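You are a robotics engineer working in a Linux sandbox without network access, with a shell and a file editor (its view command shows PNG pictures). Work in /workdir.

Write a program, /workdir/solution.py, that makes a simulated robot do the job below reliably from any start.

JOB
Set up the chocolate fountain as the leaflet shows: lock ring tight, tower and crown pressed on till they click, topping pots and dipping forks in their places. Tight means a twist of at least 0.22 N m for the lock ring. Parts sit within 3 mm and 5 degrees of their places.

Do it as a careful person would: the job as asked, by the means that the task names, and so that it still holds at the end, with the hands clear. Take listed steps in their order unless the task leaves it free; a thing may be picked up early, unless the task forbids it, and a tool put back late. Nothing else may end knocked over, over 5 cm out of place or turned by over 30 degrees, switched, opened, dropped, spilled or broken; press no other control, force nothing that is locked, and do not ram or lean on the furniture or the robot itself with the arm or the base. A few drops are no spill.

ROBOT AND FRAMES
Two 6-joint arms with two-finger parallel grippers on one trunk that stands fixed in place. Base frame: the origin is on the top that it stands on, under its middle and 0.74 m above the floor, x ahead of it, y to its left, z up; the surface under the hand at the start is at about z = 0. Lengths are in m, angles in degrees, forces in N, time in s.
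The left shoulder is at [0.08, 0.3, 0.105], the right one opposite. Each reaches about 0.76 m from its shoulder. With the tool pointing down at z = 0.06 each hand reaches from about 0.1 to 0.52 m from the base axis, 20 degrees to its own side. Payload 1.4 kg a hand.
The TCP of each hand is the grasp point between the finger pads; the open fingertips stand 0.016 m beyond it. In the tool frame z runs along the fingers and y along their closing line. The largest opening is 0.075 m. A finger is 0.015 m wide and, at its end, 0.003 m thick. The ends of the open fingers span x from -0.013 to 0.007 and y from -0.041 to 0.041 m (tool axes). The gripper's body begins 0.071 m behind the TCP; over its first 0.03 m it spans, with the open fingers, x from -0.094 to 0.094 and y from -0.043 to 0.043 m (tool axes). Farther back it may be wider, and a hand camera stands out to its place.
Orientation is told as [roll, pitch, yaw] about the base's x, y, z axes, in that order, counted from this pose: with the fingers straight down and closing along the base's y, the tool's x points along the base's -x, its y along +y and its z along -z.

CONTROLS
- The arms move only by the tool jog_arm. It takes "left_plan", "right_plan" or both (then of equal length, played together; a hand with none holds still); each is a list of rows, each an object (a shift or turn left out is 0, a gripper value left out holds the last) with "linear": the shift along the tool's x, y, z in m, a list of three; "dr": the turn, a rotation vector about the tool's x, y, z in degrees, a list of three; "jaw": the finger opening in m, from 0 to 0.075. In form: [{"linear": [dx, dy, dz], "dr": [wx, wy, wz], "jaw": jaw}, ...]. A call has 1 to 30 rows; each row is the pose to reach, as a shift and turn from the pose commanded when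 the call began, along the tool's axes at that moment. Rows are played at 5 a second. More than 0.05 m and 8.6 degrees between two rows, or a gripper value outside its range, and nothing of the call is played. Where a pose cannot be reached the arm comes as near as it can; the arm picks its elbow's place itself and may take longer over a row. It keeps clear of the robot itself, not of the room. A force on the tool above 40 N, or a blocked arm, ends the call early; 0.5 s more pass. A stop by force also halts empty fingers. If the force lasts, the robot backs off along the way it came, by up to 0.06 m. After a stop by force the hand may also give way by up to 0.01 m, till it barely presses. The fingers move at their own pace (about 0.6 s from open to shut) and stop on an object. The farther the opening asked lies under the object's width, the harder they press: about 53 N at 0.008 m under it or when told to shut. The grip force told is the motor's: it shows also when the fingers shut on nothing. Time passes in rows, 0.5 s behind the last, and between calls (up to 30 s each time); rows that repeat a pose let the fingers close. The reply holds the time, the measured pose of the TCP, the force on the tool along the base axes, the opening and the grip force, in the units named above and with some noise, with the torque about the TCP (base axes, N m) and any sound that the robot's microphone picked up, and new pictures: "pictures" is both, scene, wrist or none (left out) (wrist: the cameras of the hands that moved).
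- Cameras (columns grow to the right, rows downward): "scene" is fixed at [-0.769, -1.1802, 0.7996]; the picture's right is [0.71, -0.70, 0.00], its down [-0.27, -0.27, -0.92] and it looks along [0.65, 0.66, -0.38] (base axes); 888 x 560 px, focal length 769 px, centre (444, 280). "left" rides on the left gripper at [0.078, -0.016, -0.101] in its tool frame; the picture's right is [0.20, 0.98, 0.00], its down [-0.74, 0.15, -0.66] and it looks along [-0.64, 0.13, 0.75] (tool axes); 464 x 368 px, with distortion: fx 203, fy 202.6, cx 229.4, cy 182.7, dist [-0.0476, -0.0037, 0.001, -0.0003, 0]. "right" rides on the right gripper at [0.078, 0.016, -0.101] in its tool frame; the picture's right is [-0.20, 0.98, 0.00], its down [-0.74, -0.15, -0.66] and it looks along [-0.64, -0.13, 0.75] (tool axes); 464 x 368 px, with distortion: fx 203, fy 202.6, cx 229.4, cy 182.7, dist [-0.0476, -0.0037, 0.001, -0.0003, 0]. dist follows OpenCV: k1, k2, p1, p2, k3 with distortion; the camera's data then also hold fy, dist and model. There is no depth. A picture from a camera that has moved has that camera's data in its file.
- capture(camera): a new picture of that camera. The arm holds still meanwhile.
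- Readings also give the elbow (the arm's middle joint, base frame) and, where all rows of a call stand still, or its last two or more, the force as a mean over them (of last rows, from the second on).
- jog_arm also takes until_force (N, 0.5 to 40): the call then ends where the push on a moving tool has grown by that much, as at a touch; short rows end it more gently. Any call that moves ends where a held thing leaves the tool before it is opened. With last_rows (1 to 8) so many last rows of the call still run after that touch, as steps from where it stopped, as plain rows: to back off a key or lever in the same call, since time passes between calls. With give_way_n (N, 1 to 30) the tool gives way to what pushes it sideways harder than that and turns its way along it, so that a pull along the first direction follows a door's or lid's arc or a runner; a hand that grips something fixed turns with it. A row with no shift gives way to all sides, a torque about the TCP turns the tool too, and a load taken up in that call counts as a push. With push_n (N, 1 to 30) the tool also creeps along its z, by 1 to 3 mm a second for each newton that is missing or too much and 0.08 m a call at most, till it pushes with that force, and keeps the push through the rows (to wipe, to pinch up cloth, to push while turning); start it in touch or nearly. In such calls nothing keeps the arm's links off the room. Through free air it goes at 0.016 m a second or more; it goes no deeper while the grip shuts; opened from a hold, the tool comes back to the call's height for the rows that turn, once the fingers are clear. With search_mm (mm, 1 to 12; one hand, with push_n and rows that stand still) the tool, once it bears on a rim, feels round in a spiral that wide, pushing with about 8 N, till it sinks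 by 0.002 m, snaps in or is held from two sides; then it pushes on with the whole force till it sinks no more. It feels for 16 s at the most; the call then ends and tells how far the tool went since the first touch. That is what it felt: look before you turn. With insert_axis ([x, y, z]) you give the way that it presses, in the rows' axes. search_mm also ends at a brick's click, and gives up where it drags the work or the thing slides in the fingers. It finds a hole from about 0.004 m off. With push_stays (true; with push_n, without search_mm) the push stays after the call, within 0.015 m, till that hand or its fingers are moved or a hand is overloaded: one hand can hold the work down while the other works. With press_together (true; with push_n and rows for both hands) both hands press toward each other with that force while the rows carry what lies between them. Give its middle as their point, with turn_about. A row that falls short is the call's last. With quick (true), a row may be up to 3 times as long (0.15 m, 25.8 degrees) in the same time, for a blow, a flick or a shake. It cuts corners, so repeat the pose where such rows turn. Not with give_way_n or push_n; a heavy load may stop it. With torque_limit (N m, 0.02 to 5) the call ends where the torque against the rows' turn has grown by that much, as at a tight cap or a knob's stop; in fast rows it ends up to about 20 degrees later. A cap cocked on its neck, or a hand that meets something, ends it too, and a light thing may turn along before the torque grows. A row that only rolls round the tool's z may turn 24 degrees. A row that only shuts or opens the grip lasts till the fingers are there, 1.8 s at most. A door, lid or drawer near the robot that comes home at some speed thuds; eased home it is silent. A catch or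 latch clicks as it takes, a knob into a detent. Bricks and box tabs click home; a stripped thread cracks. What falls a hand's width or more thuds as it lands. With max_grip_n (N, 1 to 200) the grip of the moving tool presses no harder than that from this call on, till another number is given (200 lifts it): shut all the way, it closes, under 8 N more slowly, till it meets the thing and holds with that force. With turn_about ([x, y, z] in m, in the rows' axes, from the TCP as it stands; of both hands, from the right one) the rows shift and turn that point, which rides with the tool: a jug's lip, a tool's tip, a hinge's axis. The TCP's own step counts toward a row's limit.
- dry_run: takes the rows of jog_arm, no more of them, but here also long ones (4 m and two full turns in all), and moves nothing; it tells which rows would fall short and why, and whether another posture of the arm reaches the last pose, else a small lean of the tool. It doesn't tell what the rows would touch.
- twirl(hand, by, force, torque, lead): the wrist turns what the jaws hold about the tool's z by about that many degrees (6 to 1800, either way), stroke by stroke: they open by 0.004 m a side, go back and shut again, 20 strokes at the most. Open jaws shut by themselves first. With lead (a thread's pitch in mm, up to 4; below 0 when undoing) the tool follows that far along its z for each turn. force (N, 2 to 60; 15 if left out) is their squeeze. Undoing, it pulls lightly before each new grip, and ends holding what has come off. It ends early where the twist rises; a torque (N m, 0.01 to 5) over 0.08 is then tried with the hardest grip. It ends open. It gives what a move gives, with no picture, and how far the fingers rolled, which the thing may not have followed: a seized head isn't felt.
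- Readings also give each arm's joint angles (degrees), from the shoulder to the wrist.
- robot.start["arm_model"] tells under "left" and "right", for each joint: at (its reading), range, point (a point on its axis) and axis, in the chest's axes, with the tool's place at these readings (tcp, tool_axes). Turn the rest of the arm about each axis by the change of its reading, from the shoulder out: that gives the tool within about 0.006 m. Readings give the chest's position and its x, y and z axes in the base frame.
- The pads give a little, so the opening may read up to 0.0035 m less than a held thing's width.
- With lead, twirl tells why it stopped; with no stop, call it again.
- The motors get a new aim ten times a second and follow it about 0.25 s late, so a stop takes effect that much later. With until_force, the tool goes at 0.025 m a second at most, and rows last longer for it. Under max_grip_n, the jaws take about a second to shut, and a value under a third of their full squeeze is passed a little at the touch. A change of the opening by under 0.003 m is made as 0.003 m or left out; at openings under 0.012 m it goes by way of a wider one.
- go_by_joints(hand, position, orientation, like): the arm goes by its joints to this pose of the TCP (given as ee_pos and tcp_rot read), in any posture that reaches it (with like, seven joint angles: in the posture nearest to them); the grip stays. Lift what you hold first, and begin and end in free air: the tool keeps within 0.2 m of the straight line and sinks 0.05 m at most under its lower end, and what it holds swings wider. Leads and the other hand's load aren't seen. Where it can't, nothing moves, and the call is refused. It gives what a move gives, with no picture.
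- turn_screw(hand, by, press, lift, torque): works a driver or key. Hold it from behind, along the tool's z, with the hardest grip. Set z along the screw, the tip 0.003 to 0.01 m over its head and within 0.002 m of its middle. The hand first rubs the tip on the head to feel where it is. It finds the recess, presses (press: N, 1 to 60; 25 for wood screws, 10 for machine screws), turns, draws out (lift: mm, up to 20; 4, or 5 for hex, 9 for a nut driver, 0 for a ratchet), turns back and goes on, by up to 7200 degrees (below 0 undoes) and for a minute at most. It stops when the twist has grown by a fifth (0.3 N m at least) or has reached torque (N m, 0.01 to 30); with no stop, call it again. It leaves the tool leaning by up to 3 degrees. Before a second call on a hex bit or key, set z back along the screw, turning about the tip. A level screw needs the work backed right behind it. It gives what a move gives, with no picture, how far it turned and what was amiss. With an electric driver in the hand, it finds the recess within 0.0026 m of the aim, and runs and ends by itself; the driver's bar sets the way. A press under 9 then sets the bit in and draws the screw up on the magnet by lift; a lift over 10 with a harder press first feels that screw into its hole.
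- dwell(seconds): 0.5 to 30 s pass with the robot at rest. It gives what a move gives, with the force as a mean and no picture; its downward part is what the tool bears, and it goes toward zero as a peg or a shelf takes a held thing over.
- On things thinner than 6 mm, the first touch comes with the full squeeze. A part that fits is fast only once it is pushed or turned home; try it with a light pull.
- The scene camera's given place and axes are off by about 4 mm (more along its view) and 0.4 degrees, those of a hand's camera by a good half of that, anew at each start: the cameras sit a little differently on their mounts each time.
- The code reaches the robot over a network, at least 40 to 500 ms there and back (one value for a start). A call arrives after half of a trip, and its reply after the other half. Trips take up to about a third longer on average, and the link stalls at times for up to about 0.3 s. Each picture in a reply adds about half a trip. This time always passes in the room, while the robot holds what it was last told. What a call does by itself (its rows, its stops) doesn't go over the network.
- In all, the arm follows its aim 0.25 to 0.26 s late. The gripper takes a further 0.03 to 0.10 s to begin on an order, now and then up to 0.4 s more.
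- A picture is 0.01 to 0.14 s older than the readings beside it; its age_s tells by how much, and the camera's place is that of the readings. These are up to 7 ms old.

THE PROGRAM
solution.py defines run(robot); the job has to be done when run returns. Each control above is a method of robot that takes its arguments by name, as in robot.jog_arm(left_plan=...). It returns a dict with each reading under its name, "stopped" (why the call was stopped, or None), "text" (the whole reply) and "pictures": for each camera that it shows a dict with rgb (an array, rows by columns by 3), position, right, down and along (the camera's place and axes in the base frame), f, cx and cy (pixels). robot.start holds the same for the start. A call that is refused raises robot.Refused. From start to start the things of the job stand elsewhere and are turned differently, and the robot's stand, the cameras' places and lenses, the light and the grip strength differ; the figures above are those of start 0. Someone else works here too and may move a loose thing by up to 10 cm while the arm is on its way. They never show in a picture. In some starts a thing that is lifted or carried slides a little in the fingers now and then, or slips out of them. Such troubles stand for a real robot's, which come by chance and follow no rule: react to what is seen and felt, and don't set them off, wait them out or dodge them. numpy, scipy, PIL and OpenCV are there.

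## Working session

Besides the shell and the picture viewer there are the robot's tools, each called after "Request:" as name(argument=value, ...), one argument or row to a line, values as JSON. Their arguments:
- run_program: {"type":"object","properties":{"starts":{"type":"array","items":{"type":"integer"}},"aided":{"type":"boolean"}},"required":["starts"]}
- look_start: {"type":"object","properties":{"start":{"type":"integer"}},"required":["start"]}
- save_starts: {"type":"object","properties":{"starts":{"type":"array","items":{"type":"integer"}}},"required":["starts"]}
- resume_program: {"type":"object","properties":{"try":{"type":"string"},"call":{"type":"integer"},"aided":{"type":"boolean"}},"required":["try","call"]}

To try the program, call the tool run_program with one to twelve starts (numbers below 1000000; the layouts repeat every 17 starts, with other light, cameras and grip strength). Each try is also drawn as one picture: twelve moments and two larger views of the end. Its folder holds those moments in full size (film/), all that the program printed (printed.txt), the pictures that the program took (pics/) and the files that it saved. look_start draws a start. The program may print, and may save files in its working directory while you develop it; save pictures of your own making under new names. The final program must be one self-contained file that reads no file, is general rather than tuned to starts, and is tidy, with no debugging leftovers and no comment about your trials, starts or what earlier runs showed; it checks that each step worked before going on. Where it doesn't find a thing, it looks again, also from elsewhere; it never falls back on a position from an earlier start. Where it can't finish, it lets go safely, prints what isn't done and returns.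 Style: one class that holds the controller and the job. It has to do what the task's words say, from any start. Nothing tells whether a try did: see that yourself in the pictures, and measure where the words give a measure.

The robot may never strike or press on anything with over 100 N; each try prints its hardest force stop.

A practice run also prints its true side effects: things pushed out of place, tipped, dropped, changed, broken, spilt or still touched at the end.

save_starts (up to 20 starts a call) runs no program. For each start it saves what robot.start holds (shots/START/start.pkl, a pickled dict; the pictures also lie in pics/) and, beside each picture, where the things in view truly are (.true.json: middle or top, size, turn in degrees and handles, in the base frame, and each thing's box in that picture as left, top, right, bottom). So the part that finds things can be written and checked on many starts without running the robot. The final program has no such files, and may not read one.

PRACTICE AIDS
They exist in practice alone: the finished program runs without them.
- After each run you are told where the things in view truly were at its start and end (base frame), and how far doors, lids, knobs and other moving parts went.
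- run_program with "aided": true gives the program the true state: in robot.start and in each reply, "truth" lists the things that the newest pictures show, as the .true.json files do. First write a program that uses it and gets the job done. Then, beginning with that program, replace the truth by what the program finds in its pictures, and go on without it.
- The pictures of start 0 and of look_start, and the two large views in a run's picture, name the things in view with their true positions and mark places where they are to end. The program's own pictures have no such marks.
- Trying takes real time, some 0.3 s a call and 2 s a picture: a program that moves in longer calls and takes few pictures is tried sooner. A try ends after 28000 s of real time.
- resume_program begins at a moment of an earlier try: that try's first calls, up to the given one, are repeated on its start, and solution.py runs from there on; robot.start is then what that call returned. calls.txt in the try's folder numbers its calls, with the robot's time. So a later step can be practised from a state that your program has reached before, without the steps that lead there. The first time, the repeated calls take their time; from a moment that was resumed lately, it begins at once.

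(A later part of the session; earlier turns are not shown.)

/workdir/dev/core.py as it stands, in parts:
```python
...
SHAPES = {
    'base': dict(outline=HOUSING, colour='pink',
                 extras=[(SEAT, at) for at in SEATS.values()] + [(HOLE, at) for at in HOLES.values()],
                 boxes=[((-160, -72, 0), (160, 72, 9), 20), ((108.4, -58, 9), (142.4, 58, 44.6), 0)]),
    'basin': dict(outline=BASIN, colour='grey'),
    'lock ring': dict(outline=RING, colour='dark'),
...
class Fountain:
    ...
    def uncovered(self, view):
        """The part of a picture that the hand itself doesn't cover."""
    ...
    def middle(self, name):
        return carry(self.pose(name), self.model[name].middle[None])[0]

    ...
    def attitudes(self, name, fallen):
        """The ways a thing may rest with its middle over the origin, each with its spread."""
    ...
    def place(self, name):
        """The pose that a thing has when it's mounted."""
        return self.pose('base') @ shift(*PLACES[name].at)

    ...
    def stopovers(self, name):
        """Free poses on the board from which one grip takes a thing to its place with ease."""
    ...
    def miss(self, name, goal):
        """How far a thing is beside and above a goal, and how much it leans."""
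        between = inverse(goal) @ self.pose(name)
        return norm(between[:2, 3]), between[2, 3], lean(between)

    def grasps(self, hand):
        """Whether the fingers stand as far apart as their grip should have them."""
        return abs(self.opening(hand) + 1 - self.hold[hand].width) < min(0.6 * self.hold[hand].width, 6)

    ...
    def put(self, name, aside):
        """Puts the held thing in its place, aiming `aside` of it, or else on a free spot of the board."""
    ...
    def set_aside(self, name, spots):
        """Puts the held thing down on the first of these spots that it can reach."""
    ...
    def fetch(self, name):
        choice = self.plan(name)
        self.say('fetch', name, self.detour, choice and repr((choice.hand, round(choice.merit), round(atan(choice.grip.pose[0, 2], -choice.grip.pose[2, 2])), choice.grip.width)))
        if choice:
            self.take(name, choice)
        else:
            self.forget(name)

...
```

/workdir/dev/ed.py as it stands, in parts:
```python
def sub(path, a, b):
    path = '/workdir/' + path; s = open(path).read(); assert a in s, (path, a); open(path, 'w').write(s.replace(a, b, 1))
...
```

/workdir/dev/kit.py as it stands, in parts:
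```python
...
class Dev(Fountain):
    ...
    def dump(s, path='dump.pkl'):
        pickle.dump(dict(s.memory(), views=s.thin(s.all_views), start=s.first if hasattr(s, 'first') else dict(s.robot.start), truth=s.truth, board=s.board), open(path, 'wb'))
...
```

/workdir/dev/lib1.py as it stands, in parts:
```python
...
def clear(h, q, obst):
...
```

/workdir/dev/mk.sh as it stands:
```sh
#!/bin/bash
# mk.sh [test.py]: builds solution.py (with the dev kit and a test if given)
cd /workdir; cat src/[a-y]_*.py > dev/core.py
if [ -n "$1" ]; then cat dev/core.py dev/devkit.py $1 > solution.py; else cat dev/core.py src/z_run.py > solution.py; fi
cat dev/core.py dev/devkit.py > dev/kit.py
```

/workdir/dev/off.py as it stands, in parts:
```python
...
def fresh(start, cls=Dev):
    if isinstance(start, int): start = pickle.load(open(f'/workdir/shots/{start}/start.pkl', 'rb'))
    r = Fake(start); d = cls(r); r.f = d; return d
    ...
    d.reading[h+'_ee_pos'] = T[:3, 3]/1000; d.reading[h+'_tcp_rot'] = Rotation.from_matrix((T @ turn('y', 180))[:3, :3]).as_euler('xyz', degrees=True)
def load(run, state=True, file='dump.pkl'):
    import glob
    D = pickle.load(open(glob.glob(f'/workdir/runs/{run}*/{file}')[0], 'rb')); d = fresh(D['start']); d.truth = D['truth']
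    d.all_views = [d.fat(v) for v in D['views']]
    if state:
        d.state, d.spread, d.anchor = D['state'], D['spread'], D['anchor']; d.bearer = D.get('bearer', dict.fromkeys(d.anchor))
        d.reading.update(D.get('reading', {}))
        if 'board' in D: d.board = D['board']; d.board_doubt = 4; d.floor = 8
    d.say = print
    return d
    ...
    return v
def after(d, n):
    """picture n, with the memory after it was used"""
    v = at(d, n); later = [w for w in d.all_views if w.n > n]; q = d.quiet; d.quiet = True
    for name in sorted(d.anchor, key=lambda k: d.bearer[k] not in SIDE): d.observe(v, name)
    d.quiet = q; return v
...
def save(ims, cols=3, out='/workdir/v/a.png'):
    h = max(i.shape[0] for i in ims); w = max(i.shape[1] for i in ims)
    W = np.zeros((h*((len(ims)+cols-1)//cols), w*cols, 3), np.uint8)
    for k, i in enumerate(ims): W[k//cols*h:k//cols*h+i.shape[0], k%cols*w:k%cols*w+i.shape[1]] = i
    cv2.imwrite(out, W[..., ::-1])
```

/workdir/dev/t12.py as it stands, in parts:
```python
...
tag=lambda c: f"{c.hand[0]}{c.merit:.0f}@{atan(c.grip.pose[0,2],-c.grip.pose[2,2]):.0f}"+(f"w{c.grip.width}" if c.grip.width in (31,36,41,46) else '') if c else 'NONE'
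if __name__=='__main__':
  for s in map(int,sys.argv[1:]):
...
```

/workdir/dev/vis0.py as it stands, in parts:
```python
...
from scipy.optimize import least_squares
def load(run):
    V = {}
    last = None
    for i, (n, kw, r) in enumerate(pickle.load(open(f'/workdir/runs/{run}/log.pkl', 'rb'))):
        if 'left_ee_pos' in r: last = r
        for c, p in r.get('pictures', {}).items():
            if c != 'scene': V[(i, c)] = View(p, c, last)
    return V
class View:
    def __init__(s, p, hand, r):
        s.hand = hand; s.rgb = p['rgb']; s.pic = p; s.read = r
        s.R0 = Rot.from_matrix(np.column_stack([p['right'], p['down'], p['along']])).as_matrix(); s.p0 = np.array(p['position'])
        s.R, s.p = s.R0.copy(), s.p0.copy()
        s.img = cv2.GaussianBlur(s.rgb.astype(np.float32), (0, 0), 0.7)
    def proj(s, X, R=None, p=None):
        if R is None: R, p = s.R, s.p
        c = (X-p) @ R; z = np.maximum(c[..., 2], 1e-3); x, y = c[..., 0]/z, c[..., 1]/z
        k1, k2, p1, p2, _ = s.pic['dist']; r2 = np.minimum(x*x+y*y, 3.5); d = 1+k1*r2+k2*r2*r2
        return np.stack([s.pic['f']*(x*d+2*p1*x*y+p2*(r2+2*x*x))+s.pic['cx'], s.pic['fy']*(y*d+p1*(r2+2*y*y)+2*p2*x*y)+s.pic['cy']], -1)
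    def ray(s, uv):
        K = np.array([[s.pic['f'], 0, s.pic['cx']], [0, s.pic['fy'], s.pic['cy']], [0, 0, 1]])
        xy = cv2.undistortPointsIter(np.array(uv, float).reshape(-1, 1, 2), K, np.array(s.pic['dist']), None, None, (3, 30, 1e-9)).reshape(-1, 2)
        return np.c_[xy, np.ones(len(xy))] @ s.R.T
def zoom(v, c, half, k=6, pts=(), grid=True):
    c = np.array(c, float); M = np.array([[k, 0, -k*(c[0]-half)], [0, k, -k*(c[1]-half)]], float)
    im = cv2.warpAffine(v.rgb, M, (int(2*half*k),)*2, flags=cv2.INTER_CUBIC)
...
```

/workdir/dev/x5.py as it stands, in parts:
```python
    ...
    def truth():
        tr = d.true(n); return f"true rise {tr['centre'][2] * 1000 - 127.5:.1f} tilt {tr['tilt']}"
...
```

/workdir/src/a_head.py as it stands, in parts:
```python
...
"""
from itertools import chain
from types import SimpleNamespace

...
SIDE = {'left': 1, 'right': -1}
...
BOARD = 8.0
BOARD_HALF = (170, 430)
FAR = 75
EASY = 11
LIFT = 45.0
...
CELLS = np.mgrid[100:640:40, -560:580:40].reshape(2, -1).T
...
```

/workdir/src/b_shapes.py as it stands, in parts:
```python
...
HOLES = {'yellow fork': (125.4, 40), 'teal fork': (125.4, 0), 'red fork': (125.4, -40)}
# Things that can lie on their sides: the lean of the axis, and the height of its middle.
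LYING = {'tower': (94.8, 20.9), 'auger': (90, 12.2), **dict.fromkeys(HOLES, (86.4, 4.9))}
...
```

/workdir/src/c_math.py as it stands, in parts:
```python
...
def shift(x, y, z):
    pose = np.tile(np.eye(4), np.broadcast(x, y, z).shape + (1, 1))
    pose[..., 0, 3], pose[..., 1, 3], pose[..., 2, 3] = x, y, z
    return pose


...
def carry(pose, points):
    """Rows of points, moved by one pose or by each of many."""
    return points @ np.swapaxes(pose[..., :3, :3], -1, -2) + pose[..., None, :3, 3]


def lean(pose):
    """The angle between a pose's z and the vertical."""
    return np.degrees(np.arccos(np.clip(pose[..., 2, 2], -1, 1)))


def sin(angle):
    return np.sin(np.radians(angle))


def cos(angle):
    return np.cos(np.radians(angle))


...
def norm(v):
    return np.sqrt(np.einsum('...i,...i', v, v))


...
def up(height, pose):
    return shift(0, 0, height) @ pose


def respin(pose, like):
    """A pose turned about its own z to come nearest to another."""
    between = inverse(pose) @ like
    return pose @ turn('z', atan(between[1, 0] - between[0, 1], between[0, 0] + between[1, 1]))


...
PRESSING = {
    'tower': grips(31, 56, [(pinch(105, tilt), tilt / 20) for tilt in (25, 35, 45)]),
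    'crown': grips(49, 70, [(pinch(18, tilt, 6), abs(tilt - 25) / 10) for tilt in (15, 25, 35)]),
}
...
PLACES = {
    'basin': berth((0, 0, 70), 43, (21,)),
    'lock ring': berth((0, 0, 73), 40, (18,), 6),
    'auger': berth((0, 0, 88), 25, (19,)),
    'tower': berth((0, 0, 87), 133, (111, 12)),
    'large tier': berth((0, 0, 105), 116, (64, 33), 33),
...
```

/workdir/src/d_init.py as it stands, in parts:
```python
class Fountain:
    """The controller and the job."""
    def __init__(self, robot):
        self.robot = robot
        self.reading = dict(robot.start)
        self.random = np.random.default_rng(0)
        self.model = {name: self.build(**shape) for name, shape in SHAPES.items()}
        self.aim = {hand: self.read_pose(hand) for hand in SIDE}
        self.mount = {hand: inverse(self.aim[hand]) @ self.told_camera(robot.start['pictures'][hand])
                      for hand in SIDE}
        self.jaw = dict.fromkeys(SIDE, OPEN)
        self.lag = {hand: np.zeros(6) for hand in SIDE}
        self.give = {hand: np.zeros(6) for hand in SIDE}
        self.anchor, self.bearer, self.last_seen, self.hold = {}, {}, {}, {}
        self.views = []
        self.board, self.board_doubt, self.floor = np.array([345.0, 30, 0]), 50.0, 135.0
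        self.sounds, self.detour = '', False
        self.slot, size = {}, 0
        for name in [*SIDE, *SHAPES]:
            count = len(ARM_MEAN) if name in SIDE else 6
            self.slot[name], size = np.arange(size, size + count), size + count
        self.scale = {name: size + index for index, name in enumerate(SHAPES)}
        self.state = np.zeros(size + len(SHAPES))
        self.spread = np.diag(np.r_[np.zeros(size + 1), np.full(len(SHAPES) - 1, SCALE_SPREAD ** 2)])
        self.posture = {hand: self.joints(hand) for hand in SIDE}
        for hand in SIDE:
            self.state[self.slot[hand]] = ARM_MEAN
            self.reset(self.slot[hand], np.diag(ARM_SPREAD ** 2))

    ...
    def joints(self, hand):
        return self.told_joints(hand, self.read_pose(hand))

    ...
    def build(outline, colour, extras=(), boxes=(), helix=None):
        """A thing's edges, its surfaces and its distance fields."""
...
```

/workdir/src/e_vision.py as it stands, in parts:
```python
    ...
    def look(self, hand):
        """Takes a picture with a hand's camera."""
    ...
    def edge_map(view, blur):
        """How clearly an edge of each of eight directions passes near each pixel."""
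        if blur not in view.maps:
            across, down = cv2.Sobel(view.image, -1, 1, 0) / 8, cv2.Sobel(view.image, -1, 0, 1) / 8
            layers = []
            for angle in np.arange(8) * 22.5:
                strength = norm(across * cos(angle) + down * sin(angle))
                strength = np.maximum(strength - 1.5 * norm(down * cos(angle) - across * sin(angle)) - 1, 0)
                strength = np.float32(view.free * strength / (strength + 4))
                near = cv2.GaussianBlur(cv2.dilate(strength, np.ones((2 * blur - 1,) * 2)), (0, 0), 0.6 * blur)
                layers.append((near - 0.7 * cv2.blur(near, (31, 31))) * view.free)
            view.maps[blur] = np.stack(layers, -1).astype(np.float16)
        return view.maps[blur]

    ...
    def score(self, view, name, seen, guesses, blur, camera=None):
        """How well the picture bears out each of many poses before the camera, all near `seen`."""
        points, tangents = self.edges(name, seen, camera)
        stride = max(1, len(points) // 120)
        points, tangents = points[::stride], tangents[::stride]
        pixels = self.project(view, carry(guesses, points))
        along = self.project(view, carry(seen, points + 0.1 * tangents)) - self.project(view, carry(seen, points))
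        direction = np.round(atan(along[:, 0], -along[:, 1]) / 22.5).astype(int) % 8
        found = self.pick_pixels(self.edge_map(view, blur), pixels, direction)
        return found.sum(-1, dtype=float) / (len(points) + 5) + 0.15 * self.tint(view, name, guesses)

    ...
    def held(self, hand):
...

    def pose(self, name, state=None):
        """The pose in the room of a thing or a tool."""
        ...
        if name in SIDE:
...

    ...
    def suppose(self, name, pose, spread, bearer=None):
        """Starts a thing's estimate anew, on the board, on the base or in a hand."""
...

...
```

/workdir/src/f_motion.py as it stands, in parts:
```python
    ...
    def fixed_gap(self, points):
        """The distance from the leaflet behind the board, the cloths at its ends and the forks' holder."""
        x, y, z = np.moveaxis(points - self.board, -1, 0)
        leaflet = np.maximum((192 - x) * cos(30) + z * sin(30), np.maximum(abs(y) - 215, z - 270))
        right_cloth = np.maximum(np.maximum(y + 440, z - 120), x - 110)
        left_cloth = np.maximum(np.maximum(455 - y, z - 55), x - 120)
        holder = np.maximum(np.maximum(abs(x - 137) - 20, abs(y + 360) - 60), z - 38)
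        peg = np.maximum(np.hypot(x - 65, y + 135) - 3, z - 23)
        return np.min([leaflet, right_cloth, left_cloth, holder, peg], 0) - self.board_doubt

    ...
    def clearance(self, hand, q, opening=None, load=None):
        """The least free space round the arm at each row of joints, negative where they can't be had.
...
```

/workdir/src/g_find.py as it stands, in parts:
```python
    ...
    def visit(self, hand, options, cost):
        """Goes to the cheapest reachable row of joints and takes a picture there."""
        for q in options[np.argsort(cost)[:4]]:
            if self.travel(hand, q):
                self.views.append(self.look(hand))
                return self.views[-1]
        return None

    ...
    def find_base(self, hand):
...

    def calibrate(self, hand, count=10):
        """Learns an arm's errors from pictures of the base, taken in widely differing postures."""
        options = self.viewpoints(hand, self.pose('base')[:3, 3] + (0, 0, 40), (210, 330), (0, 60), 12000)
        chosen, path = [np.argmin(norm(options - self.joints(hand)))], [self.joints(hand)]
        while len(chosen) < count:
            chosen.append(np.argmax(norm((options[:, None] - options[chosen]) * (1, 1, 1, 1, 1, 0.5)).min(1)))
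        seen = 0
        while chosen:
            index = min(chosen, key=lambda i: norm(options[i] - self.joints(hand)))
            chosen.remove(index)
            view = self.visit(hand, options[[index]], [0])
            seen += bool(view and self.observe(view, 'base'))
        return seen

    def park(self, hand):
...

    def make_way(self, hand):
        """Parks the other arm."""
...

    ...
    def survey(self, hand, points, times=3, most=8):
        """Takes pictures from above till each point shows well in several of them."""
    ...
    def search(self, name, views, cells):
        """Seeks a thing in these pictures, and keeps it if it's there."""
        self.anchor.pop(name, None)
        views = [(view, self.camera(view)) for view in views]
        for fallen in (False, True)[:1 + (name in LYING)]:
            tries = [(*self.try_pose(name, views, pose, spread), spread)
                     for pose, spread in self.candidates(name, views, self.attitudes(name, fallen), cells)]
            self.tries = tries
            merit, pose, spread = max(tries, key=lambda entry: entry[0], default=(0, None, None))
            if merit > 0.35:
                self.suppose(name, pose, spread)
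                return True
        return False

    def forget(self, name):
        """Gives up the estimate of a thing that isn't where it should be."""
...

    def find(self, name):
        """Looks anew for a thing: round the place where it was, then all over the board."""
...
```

```bash
cd /workdir; cat dev/ed.py; cat > /tmp/e1.py <<'EOF'
import sys; sys.path.insert(0,'/workdir/dev')
from ed import *
sub('a_head.py','from itertools import chain\n','')
sub('d_init.py','        self.views = []\n','')
sub('g_find.py','''                self.views.append(self.look(hand))
                return self.views[-1]''','''                return self.look(hand)''')
sub('g_find.py','''            self.tries = tries
''','')
sub('g_find.py','''        chosen, path = [np.argmin(norm(options - self.joints(hand)))], [self.joints(hand)]
''','''        chosen = [np.argmin(norm(options - self.joints(hand)))]
''')
sub('g_find.py','def calibrate(self, hand, count=10):','def calibrate(self, hand, count=8):')
sub('e_vision.py','''layers.append((near - 0.7 * cv2.blur(near, (31, 31))) * view.free)
            view.maps[blur] = np.stack(layers, -1).astype(np.float16)''','''layers.append(np.int8(np.round(100 * (near - 0.7 * cv2.blur(near, (31, 31)))) * view.free))
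            view.maps[blur] = np.stack(layers, -1)''')
sub('e_vision.py','"""How clearly an edge of each of eight directions passes near each pixel."""','"""How clearly, in per cent, an edge of each of eight directions passes near each pixel."""')
sub('e_vision.py','return found.sum(-1, dtype=float) / (len(points) + 5)','return found.sum(-1, dtype=float) / 100 / (len(points) + 5)')
EOF
python3 /tmp/e1.py; cat > src/j_job.py <<'EOF'

    # ---- The job ----

    def prepare(self):
        """Finds the base, learns the arms' errors on it and seeks the parts; tells whether all were found."""
        if not any(self.make_way(hand) and self.find_base(hand) for hand in SIDE):
            return False
        views = []
        for hand, side in SIDE.items():
            self.make_way(hand)
            self.calibrate(hand)
            views += self.survey(hand, np.mgrid[170:560:30, 15:520:30, 25:26].reshape(3, -1).T * (1.0, side, 1))
        for name in SOUGHT:
            if not (self.search(name, views, CELLS) or self.find(name) or self.find(name)):
                return False
            if name == 'auger':
                self.board, self.board_doubt = self.pose(name)[:3, 3] * (1, 1, 0) - PEG, 4.0
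        self.floor = 48.0
        return True

    def seated(self, name):
        """Whether a thing is seen in its place, though perhaps not yet fast."""
        beside, above, tilt = self.miss(name, self.place(name))
        return beside < 5 and above < (10 if name == 'lock ring' else 6 if name in PRESSING else 3.5) and tilt < 6

    def install(self, name):
        """Does whatever a thing needs next till it's in its place and fast; tells whether it is."""
        fasten = {'lock ring': self.tighten, 'tower': self.press, 'crown': self.press}.get(name)
        tries = 0
        for _ in range(16):
            hand = self.bearer.get(name)
            if name not in self.anchor:
                if not (self.find(name) or self.find(name)):
                    break
            elif hand in SIDE and not self.grasps(hand):
                self.forget(name)
            elif hand in SIDE:
                self.put(name, 1.8 * min(tries, 1) * np.array([cos(137 * tries), sin(137 * tries)]))
                tries += 1
            elif not self.seated(name):
                self.fetch(name)
            elif not fasten or fasten(name):
                self.suppose(name, respin(self.place(name), self.pose(name)), (0.5, 0.5, 1, 0.5, 0.5, 5), 'base')
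                return True
        return False

    def retire(self):
        """Puts down what a hand still holds and takes both hands clear."""
        for hand in SIDE:
            name = self.held(hand)
            if name:
                self.set_aside(name, self.stopovers(name))
            self.park(hand)

    def work(self):
        undone = list(PLACES)
        try:
            if self.prepare():
                while undone and self.install(undone[0]):
                    undone.pop(0)
        except self.robot.Refused as refusal:
            print('A call was refused:', refusal)
        self.retire()
        print('Not done: ' + ', '.join(undone) if undone else 'The fountain is set up.')
EOF
cat > src/z_run.py <<'EOF'


def run(robot):
    Fountain(robot).work()
EOF
cat > /tmp/e2.py <<'EOF'
import sys; sys.path.insert(0,'/workdir/dev')
from ed import *
sub('a_head.py','BOARD_HALF = (170, 430)\n','BOARD_HALF = (170, 430)\nPEG = (65, -135, 0)  # where the auger stands on the board\n')
sub('f_motion.py','np.hypot(x - 65, y + 135)','np.hypot(x - PEG[0], y - PEG[1])')
sub('b_shapes.py',"# Things that can lie","SOUGHT = ['basin', 'auger', 'large tier', 'medium tier', 'small tier', 'lock ring', 'pink pot', *HOLES,\n          'tower', 'crown', 'white pot']\n# Things that can lie")
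EOF
python3 /tmp/e2.py; cat runs/030_start0/dev.txt | cut -c1-220 | tail -40
```

```text
def sub(path, a, b):
    path = '/workdir/' + path; s = open(path).read(); assert a in s, (path, a); open(path, 'w').write(s.replace(a, b, 1))
def between(path, a, b, new):
    """replaces from a up to (not including) b; b None = to the end"""
    path = '/workdir/' + path; s = open(path).read(); i = s.index(a); j = len(s) if b is None else s.index(b, i + 1); open(path, 'w').write(s[:i] + new + s[j:])
[553] sink 33 [ 0.1 30.7  0.3] [0.7, 1.4, 0.9] [   5.3 -131.6   96.2] lean 0.3 true [   5 -131   97] 1
[555] sink 0 [0.9 7.  0.2] [-0.5, -0.3, 6.1] [   4.8 -131.    72.5] lean 0.2 true [   5 -131   73] 0
[560] align 2.0 -0.2 1.0 [   3.8 -131.4  109.3] lean 1.0 true [   4 -132  110] 0
[564] align 1.5 0.5 0.6 [   3.7 -129.3  110. ] lean 0.6 true [   4 -129  111] 1
[566] align 1.2 0.4 0.5 [   3.9 -129.6  109.9] lean 0.5 true [   4 -130  111] 1
[568] sink 33 [ 1.3 31.8  0.4] [0.1, 1.8, 0.6] [   5.1 -130.8   97.3] lean 0.4 true [   4 -131   98] 0
[570] sink 0 [1.4 6.8 0.4] [-1.5, -1.5, 4.7] [   4.8 -130.5   72.3] lean 0.4 true [   4 -131   73] 1
[577] align 0.2 -0.5 0.2 [   5.4 -133.2  109. ] lean 0.2 true [   5 -133  110] 0
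[579] sink 33 [ 0.6 32.8  0.3] [0.8, 1.6, 0.9] [   5.6 -132.9   98.4] lean 0.3 true [   5 -133  100] 0
[581] sink 0 [1.6 6.6 0.9] [-0.3, 0.0, 6.1] [   5.6 -132.6   72.2] lean 0.9 true [   5 -133   73] 1
[588] align 0.4 -0.4 0.2 [   6.2 -130.   109.1] lean 0.2 true [   6 -130  111] 0
[590] sink 33 [ 1.3 32.6  0.3] [1.9, 0.8, 0.3] [   5.4 -130.7   98.1] lean 0.3 true [   5 -131   99] 0
[592]   r yellow fork: NO 0.33 n37 s0 [   6.4 -129.9   72. ] lean 0.4 true [   6 -131   73] 0
[592] sink 0 [15.3  2.1  8.8] [-0.6, 0.1, 6.5] [  12.9 -126.9   67. ] lean 8.8 true [   6 -131   73] 0
[596] released [0.62, 0.76]
[596] fetch yellow fork ('right', 23, 15)
[603] gap 11.2 12 [ 0.2  0.3  0.3  0.2 -0.1 -0.1]
[611] align 1.9 0.7 0.8 [   4.5 -131.5  110.2] lean 0.8 true [   0 -135  117] 4
[613] align 0.5 0.3 0.1 [   3.  -131.9  109.8] lean 0.1 true [  -2 -136  117] 4
[615] sink 33 [ 1.  34.   0.3] [-0.6, 0.1, 0.8] [   4.4 -132.4   99.6] lean 0.3 true [  -1 -137  106] 4
[617]   r yellow fork: NO 0.19 n61 s3 [  30.  -101.3   89.3] lean 9.5 true [  13 -120  101] 29
[617] sink 0 [59.3 24.6 20.5] [1.3, 1.9, 9.3] [  32.6 -102.9   86.8] lean 20.5 true [  13 -120  101] 29
[622] align 1.8 0.5 1.2 [   7.3 -132.6  110. ] lean 1.2 true [ -12 -136  130] 50
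[626] align 0.9 -1.2 0.7 [   6.3 -132.   108.3] lean 0.7 true [ -12 -135  130] 51
[628] sink 33 [ 1.4 30.6  0.1] [-0.1, -0.3, 0.4] [   8.  -132.3   96.1] lean 0.1 true [ -11 -135  119] 52
[630]   r yellow fork: NO 0.41 n41 s3 [   7.9 -132.    65.1] lean 0.0 true [ -11 -136   88] 52
[630] sink 0 [ 9.4 -0.7  6.7] [0.6, 0.2, 0.7] [   9.4 -130.7   64.4] lean 6.7 true [ -11 -136   88] 52
[634] released [0.28, 0.23]
[634]   r yellow fork: NO 0.16 n52 s1 [   5.1 -131.5   65.5] lean 0.0 true [  13 -153   60] 90
[634] FORGET yellow fork
[687] FIND yellow fork False [] 
[739] FIND yellow fork False [] 
[789] FIND yellow fork False [] 
[840] FIND yellow fork False [] 
[893] FIND yellow fork False [] 
[941] FIND yellow fork False [] 
[992] FIND yellow fork False [] 
[1039] FIND yellow fork False [] 
[1039] INSTALL yellow fork False  t=2149.1
[1039] CHECKPOINT yellow fork 1943s 17:27:06Traceback (most recent call last):
  File "/tmp/e1.py", line 3, in <module>
    sub('a_head.py','from itertools import chain\n','')
    ~~~^^^^^^^^^^^^^^^^^^^^^^^^^^^^^^^^^^^^^^^^^^^^^^^^
  File "/workdir/dev/ed.py", line 2, in sub
    path = '/workdir/' + path; s = open(path).read(); assert a in s, (path, a); open(path, 'w').write(s.replace(a, b, 1))
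                                   ~~~~^^^^^^
FileNotFoundError: [Errno 2] No such file or directory: '/workdir/a_head.py'
Traceback (most recent call last):
  File "/tmp/e2.py", line 3, in <module>
    sub('a_head.py','BOARD_HALF = (170, 430)\n','BOARD_HALF = (170, 430)\nPEG = (65, -135, 0)  # where the auger stands on the board\n')
    ~~~^^^^^^^^^^^^^^^^^^^^^^^^^^^^^^^^^^^^^^^^^^^^^^^^^^^^^^^^^^^^^^^^^^^^^^^^^^^^^^^^^^^^^^^^^^^^^^^^^^^^^^^^^^^^^^^^^^^^^^^^^^^^^^^^^
  File "/workdir/dev/ed.py", line 2, in sub
    path = '/workdir/' + path; s = open(path).read(); assert a in s, (path, a); open(path, 'w').write(s.replace(a, b, 1))
                                   ~~~~^^^^^^
FileNotFoundError: [Errno 2] No such file or directory: '/workdir/a_head.py'
```

```bash
cd /workdir; cat > dev/ed.py <<'EOF'
def full(path): return '/workdir/' + (path if '/' in path else 'src/' + path)
def sub(path, a, b):
    path = full(path); s = open(path).read(); assert a in s, (path, a); open(path, 'w').write(s.replace(a, b, 1))
def between(path, a, b, new):
    """replaces from a up to (not including) b; b None = to the end"""
    path = full(path); s = open(path).read(); i = s.index(a); j = len(s) if b is None else s.index(b, i + 1); open(path, 'w').write(s[:i] + new + s[j:])
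EOF
python3 /tmp/e1.py; python3 /tmp/e2.py
cat > dev/devkit.py <<'EOF'


import pickle, time, resource, traceback
cv2.setNumThreads(1)
np.set_printoptions(precision=1, suppress=True, linewidth=200, legacy='1.25')
TRUE = {'base': 'fountain base', 'basin': 'fountain basin', 'tower': 'fountain tower', 'crown': 'fountain crown', 'white pot': 'white topping pot', 'pink pot': 'pink topping pot',
        'red fork': 'red dipping fork', 'teal fork': 'teal dipping fork', 'yellow fork': 'yellow dipping fork'}
class Enough(Exception): pass
class Spy:
    def __init__(s, robot, dev): s.r, s.dev, s.start, s.Refused = robot, dev, robot.start, getattr(robot, 'Refused', Enough)
    def __getattr__(s, k):
        def call(**a):
            d = s.dev
            if d.calls >= d.limit: raise Enough()
            r = getattr(s.r, k)(**a); d.calls += 1; d.note_truth(r); d.last = r
            if k == 'capture': d.now = {t['name']: t for t in r.get('truth') or []}
            odd = {x: r[x] for x in r if not x.startswith(('left_', 'right_', 'chest')) and 'joints allow' not in x and x not in ('taken', 'stops so far', 'stopped', 'text', 'time_s', 'pictures', 'truth')}
            if odd or r.get('stopped'): d.say('!!', k, r.get('stopped'), odd)
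            return r
        return call
class Dev(Fountain):
    quiet = False; limit = 900; helped = True; clock = 0; phase = ''; merits = (); until = None
    def __init__(s, robot):
        s.log = open('dev.txt', 'w'); s.truth = {}; s.t0 = time.time(); s.calls = 0; s.now = {}; s.first = dict(robot.start)
        s.store = open('views.pkl', 'wb'); pickle.dump(s.first, s.store)
        super().__init__(Spy(robot, s)); s.note_truth(robot.start)
    def say(s, *a): print(f'[{s.calls}]', *[round(float(x), 1) if isinstance(x, (float, np.floating)) else np.array(x) if isinstance(x, tuple) else x for x in a], file=s.log, flush=True)
    def note_truth(s, r):
        for t in r.get('truth') or []: s.truth[t['name']] = t
    def true(s, name): return s.truth.get(TRUE.get(name, name))
    def look(s, hand):
        v = super().look(hand); v.n = s.calls; v.truth = s.now; v.phase = s.phase
        pickle.dump(dict(vars(v), maps={}, image=None, free=None, before=s.memory()), s.store); s.store.flush(); return v
    def memory(s): return dict(state=s.state.copy(), spread=np.float32(s.spread), anchor=dict(s.anchor), bearer=dict(s.bearer), board=s.board, board_doubt=s.board_doubt, floor=s.floor, reading={k: x for k, x in s.reading.items() if k.startswith(('left', 'right'))})
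    def observe(s, view, name, *a, **k):
        s.fit = None; ok = super().observe(view, name, *a, **k); f = s.fit
        if not s.quiet and name == getattr(s, 'focus', None) and not ok: s.say(f"  {view.hand[0]} {name}: NO", f"{f.share:.2f} n{f.count} s{f.surprise:.0f}" if f else 'unseen', s.rel(name))
        return ok
    def watch(s, hand, name):
        s.focus = name; ok = super().watch(hand, name); s.focus = None; return ok
    def locate(s, view, name): s.fit = super().locate(view, name); return s.fit
    def rel(s, name):
        """estimate and truth, both relative to the base"""
        t, b = s.true(name), s.true('base'); e = s.middle(name) - s.pose('base')[:3, 3] * [1, 1, 0]
        if not (t and b): return f'{e} lean {lean(s.pose(name)):.1f}'
        tr = 1000 * (np.array(t['centre']) - np.array(b['centre']) * [1, 1, 0])
        return f"{e} lean {lean(s.pose(name)):.1f} true {tr.round().astype(int)} {t['tilt']}" + ('' if TRUE.get(name, name) in s.now else ' (old)')
    def fat(s, v):
        v = SimpleNamespace(**v); v.image = cv2.GaussianBlur(v.lens['rgb'].astype(np.float32), (0, 0), 0.7); v.free = s.uncovered(v); return v
    def check(s, tag):
        D = {k: x for k, x in vars(s).items() if k not in ('log', 'robot', 'model', 'store', 'last', 'first')}
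        pickle.dump(D, open(f'ck_{s.calls}.pkl', 'wb'))
        s.say('CK', tag, f't={s.clock:.0f} wall {time.time() - s.t0:.0f} cpu {time.process_time():.0f} rss {resource.getrusage(0).ru_maxrss // 1024}')
    @classmethod
    def resume(cls, robot, run, call):
        import glob
        folder = glob.glob(f'/workdir/runs/{run}*')[0]
        s = cls.__new__(cls); vars(s).update(pickle.load(open(f'{folder}/ck_{call}.pkl', 'rb'))); s.log = open('dev.txt', 'w'); s.robot = Spy(robot, s); s.t0 = time.time()
        s.first = pickle.load(open(f'{folder}/views.pkl', 'rb')); s.store = open('views.pkl', 'wb'); pickle.dump(s.first, s.store)
        s.model = {name: s.build(**shape) for name, shape in SHAPES.items()}; s.prepare = lambda: True
        return s
    def true_middle(s, n):
        return 1000 * np.array(s.true(n)['centre']) + (s.pose('base')[:3, 3] - 1000 * np.array(s.true('base')['centre'])) * [1, 1, 0]
    def try_pose(s, name, *a):
        r = super().try_pose(name, *a); s.merits += ((r[0], carry(r[1], s.model[name].middle[None])[0]),); return r
    def survey(s, *a, **k):
        s.phase = 'survey'; r = super().survey(*a, **k); s.phase = ''; return r
    def search(s, n, views, cells):
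        s.merits = (); t0 = time.process_time(); ok = super().search(n, views, cells); t = s.true(n)
        if not (t and s.true('base')):
            s.say('SEARCH', n, ok, [round(100 * m) for m in sorted([m for m, _ in s.merits])[::-1][:3]], s.rel(n) if ok else ''); return ok
        c = s.true_middle(n); good = max([m for m, p in s.merits if norm(p - c) < 9], default=0); bad = max([m for m, p in s.merits if norm(p - c) >= 9], default=0)
        right = ok and norm(s.middle(n) - c) < 12
        s.say('SEARCH', n, f'{100 * good:.0f}/{100 * bad:.0f} {time.process_time() - t0:.0f}s', '' if right else f'WRONG {s.rel(n) if ok else t["centre"]}')
        if not right and s.helped and t['tilt'] < 45:
            s.suppose(n, shift(*(c - s.model[n].middle)), s.attitudes(n, False)[0][1]); return True
        return ok
    def forget(s, n): s.say('FORGET', n); super().forget(n)
    def route(s, *a, **k):
        r = super().route(*a, **k)
        if r is None: s.say('NO ROUTE', a[0], s.joints(a[0]), a[1], s.clearance(a[0], np.array([s.joints(a[0]), a[1]]), load=s.load(a[0])))
        return r
    def prepare(s):
        ok = super().prepare(); s.done = []; s.check(f'prepare {ok}'); return ok and s.until != 'prepare'
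    def install(s, n):
        if n in s.done: return True
        if s.until in s.done: raise Enough()
        ok = super().install(n); s.say('INSTALL', n, ok, s.rel(n) if n in s.anchor else '')
        if ok: s.done.append(n)
        s.check(n); return ok
    def take_reply(s, r): s.clock = r.get('time_s'); super().take_reply(r)
    def go(s, **k):
        vars(s).update(k)
        try: s.work(); s.check('end')
        except Enough: s.say('ENOUGH')
        except Exception: s.say('CRASH', traceback.format_exc())
EOF
cat > dev/x7.py <<'EOF'
def run(robot):
    Dev(robot).go(limit=800)
EOF
python3 - <<'EOF'
import sys; sys.path.insert(0,'/workdir/dev')
from ed import *
between('dev/off.py','def load(run','def after(','''def load(run):
    """an old-style dump, or a run's stored pictures"""
    import glob
    folder = glob.glob(f'/workdir/runs/{run}*')[0]
    if os.path.exists(folder + '/dump.pkl'):
        D = pickle.load(open(folder + '/dump.pkl', 'rb')); d = fresh(D['start']); d.truth = D['truth']; d.raw = D['views']
        n = len(D['state']); d.state[:n] = D['state']; d.spread[:n, :n] = D['spread']; d.anchor = D['anchor']; d.bearer = D.get('bearer', dict.fromkeys(d.anchor))
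    else:
        f = open(folder + '/views.pkl', 'rb'); d = fresh(pickle.load(f)); d.raw = []
        try:
            while 1: d.raw.append(pickle.load(f))
        except EOFError: pass
    d.say = print; d.folder = folder
    return d
def restore(d, call):
    D = pickle.load(open(f'{d.folder}/ck_{call}.pkl', 'rb')); vars(d).update(D)
def at(d, n):
    """the program's memory just before it used picture n"""
    for v in d.raw:
        if v['n'] <= n: d.truth.update(v['truth'])
    v = d.fat(next(v for v in d.raw if v['n'] == n)); m = v.before
    d.state, d.spread, d.anchor, d.bearer = m['state'].copy(), np.float64(m['spread']), dict(m['anchor']), dict(m['bearer']); d.reading.update(m['reading']); d.now = v.truth
    d.board, d.board_doubt, d.floor = m['board'], m['board_doubt'], m['floor']
    return v
''')
sub('dev/off.py','v = at(d, n); later = [w for w in d.all_views if w.n > n]; q','v = at(d, n); q')
EOF
cat > dev/t10.py <<'EOF'
from off import *
import sys
for r in sys.argv[1:]:
    d=load(r); d.helped=True; out=[]; d.say=lambda *a: out.append(a[1][:4]+' '+a[2].split()[0]+('!' if a[3] else ''))
    if 'before' in d.raw[0]:
        n=min(int(f[3:-4]) for f in os.listdir(d.folder) if f.startswith('ck_')); restore(d,n); V=[d.fat(v) for v in d.raw if v['phase']=='survey' and v['n']<=n][:16]
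    else: V=[d.fat(v) for v in d.raw if v.get('survey')]
    d.anchor={'base':d.anchor['base']}; d.board=np.array([345.,30,0]); d.board_doubt=50
    for v in V: d.truth.update(v.truth)
    T0=time.process_time()
    for n in SOUGHT:
        d.search(n,V,CELLS)
        if n=='auger': d.board=d.pose(n)[:3,3]*[1,1,0]-PEG; d.board_doubt=4
    print(r[4:],len(V),f'{time.process_time()-T0:.0f}s {resource.getrusage(0).ru_maxrss//1024}MB',' '.join(out),flush=True)
EOF
dev/mk.sh dev/x7.py; cd dev; export OMP_NUM_THREADS=1; (python3 t10.py 013_start18 013_start23 013_start26 & python3 t10.py 013_start31 013_start32 013_start33; wait)
```

```text
start18 16 149s 391MB basi 56/51 auge 53/36 larg 42/36 medi 47/41 smal 44/46! lock 79/19 pink 61/0 yell 39/0 teal 53/0 red  31/17! towe 53/34 crow 76/38 whit 55/52
start31 16 167s 396MB basi 56/20 auge 55/22 larg 51/38 medi 47/41 smal 40/37 lock 70/28 pink 52/48 yell 44/0 teal 55/0 red  53/50 towe 49/34 crow 73/32 whit 53/55!
start32 16 124s 502MB basi 63/21 auge 42/26 larg 43/31 medi 0/38! smal 60/37 lock 77/22 pink 56/51 yell 0/0! teal 0/0! red  0/16! towe 53/37 crow 75/51 whit 66/51
start23 16 160s 513MB basi 56/48 auge 40/24 larg 45/25 medi 61/27 smal 39/25 lock 68/18 pink 42/53! yell 37/0 teal 43/0 red  45/10 towe 54/31 crow 83/32 whit 54/43
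start33 16 119s 576MB basi 62/58 auge 52/29 larg 55/35 medi 62/45 smal 46/47! lock 77/20 pink 56/57! yell 0/0! teal 42/35 red  52/19 towe 49/30 crow 80/40 whit 69/58
start26 16 133s 571MB basi 60/60 auge 59/26 larg 59/28 medi 70/31 smal 43/36 lock 76/26 pink 49/54! yell 39/25 teal 65/0 red  51/14 towe 53/34 crow 70/33 whit 55/44
```

```bash
cd /workdir/dev; cat > t17.py <<'EOF'
from off import *
import sys
d=load(sys.argv[1]); V=[v for v in d.raw if v.get('survey') or v.get('phase')=='survey'][:16]
save([v['lens']['rgb'] for v in V],4)
EOF
python3 t17.py 013_start33
```

```text
(no output)
```

View /workdir/v/a.png

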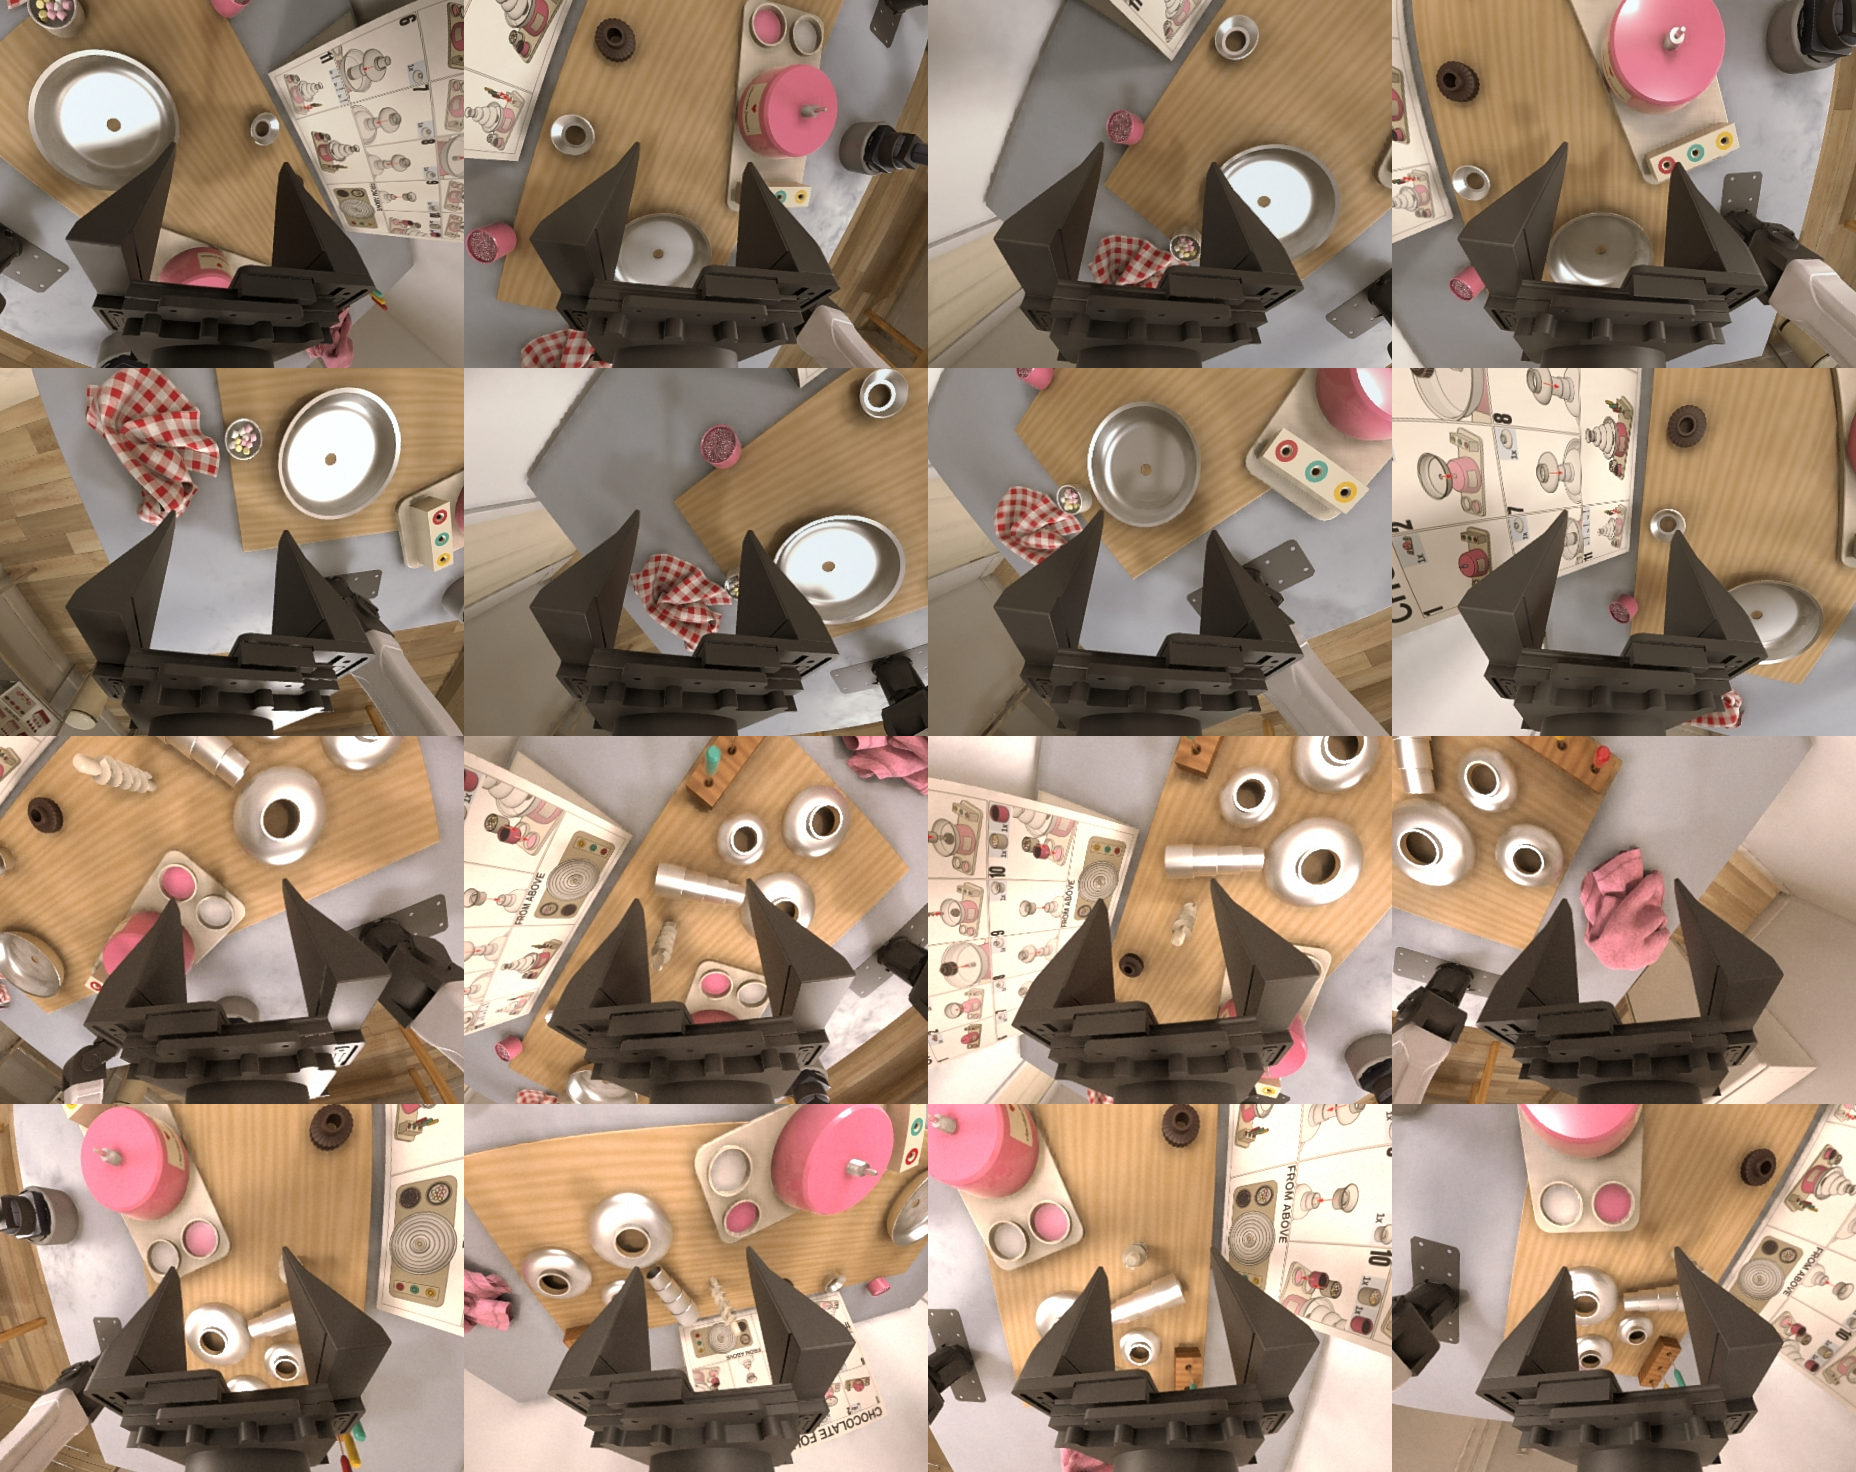

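```bash
cd /workdir/dev; cat > t18.py <<'EOF'
from off import *
import sys, cProfile, pstats
def setup(r):
    d=load(r); d.helped=True; d.say=lambda *a:None
    if 'before' in d.raw[0]:
        n=min(int(f[3:-4]) for f in os.listdir(d.folder) if f.startswith('ck_')); restore(d,n); V=[d.fat(v) for v in d.raw if v['phase']=='survey' and v['n']<=n][:16]
    else: V=[d.fat(v) for v in d.raw if v.get('survey')]
    d.anchor={'base':d.anchor['base']}; d.board=np.array([345.,30,0]); d.board_doubt=50
    for v in V: d.truth.update(v.truth)
    return d,V
def near(d,p):
    off=(d.pose('base')[:3, 3] - 1000*np.array(d.true('base')['centre']))*[1, 1, 0]
    e={k:norm((1000*np.array(t['centre'])+off-p)[:2]) for k,t in d.truth.items() if 'board' not in k}; k=min(e,key=e.get); return f"{k.replace('fountain ','')[:7]}{e[k]:.0f}"
if __name__=='__main__':
  for r in sys.argv[1:]:
    d,V=setup(r); pr=cProfile.Profile(); pr.enable()
    for n in SOUGHT:
        t0=time.process_time(); d.search(n,V,CELLS)
        if n=='auger': d.board=d.pose(n)[:3,3]*[1,1,0]-PEG; d.board_doubt=4
        print(r[4:],n,f'{time.process_time()-t0:.0f}s',*[f'{100*m:.0f}:{near(d,p)}' for m,p in sorted(d.merits,key=lambda e:-e[0])[:5]],flush=True)
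    pr.disable()
    if r.endswith('33'): pstats.Stats(pr).sort_stats('cumtime').print_stats(14)
EOF
export OMP_NUM_THREADS=1; (python3 t18.py 013_start32 > /tmp/a.txt & python3 t18.py 013_start33 > /tmp/b.txt; wait); cat /tmp/a.txt /tmp/b.txt | cut -c1-150
```

```text
start32 basin 9s 63:basin6 21:basin159 18:tower146 15:pink to103 14:red che61
start32 auger 25s 42:auger1 26:white t22 24:red che34 23:leaflet105 22:auger101
start32 large tier 6s 43:large t0 31:tower122 30:white t4 21:pink to137 15:large t199
start32 medium tier 5s 38:tower118 37:tower125 32:small t2 22:pink to3 20:pink to132
start32 small tier 4s 60:small t2 37:tower122 29:pink to8 24:leaflet107 24:pink to133
start32 lock ring 3s 77:lock ri3 22:teal di11 21:large t1 19:pink to11 19:pink to2
start32 pink pot 3s 56:pink to3 54:pink to3 51:pink to13
start32 yellow fork 4s
start32 teal fork 5s
start32 red fork 6s 16:red che29 16:red che52 14:red che51
start32 tower 111s 53:tower2 37:leaflet79 36:leaflet77 31:tower120 29:tower122
start32 crown 5s 75:crown4 51:tower121 35:white t4 26:pink to138 26:leaflet99
start32 white pot 5s 66:white t4 51:tower121 51:tower123 37:large t1 27:pink to135
start33 basin 8s 62:basin3 58:basin12 17:leaflet66 16:crown130 16:leaflet117
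start33 auger 27s 52:auger3 29:red che56 25:red che69 24:leaflet86 24:white t3
start33 large tier 5s 55:large t2 35:auger143 33:leaflet140 32:white t5 23:medium 4
start33 medium tier 4s 62:medium 4 45:leaflet144 28:white t9 23:small t5 20:basin213
start33 small tier 4s 47:leaflet142 46:small t4 24:crown82 24:white t7 23:pink to12
start33 lock ring 4s 77:lock ri2 20:teal di7 18:pink to4 18:large t218 16:large t5
start33 pink pot 4s 57:base71 56:pink to5 27:base74 9:base99 6:base112
start33 yellow fork 5s
start33 teal fork 3s 42:teal di6 35:teal di26
start33 red fork 3s 52:red dip3 19:white t48 15:red che65 12:red che71 0:red che43
start33 tower 100s 49:tower3 30:auger151 29:lock ri93 28:leaflet113 27:basin203
start33 crown 5s 80:crown1 40:white t5 30:medium 4 22:leaflet102 21:crown84
start33 white pot 5s 69:white t4 58:leaflet142 43:medium 3 33:large t4 21:leaflet83
         33473872 function calls (33473860 primitive calls) in 182.395 seconds

   Ordered by: cumulative time
   List reduced from 290 to 14 due to restriction <14>

   ncalls  tottime  percall  cumtime  percall filename:lineno(function)
       13    0.001    0.000  182.376   14.029 /workdir/dev/kit.py:1596(search)
       13    0.013    0.001  182.366   14.028 /workdir/dev/kit.py:1087(search)
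       15    1.679    0.112  154.609   10.307 /workdir/dev/kit.py:1045(candidates)
    33455    2.083    0.000  114.316    0.003 /workdir/dev/kit.py:547(score)
    36620   11.090    0.000   58.677    0.002 /workdir/dev/kit.py:420(edges)
   266532   31.100    0.000   36.659    0.000 /workdir/dev/kit.py:460(project)
    76724    1.252    0.000   35.131    0.000 /workdir/dev/kit.py:540(tint)
       89    0.004    0.000   27.630    0.310 /workdir/dev/kit.py:1592(try_pose)
       89    0.008    0.000   27.625    0.310 /workdir/dev/kit.py:1072(try_pose)
      225    0.004    0.000   25.984    0.115 /workdir/dev/kit.py:1569(locate)
      225    0.265    0.001   25.980    0.115 /workdir/dev/kit.py:658(locate)
    38563   19.127    0.000   25.564    0.001 /workdir/dev/kit.py:392(hides)
   270244   15.989    0.000   24.191    0.000 /workdir/dev/kit.py:472(pick_pixels)
   425656   19.922    0.000   21.340    0.000 /workdir/dev/kit.py:130(carry)
```

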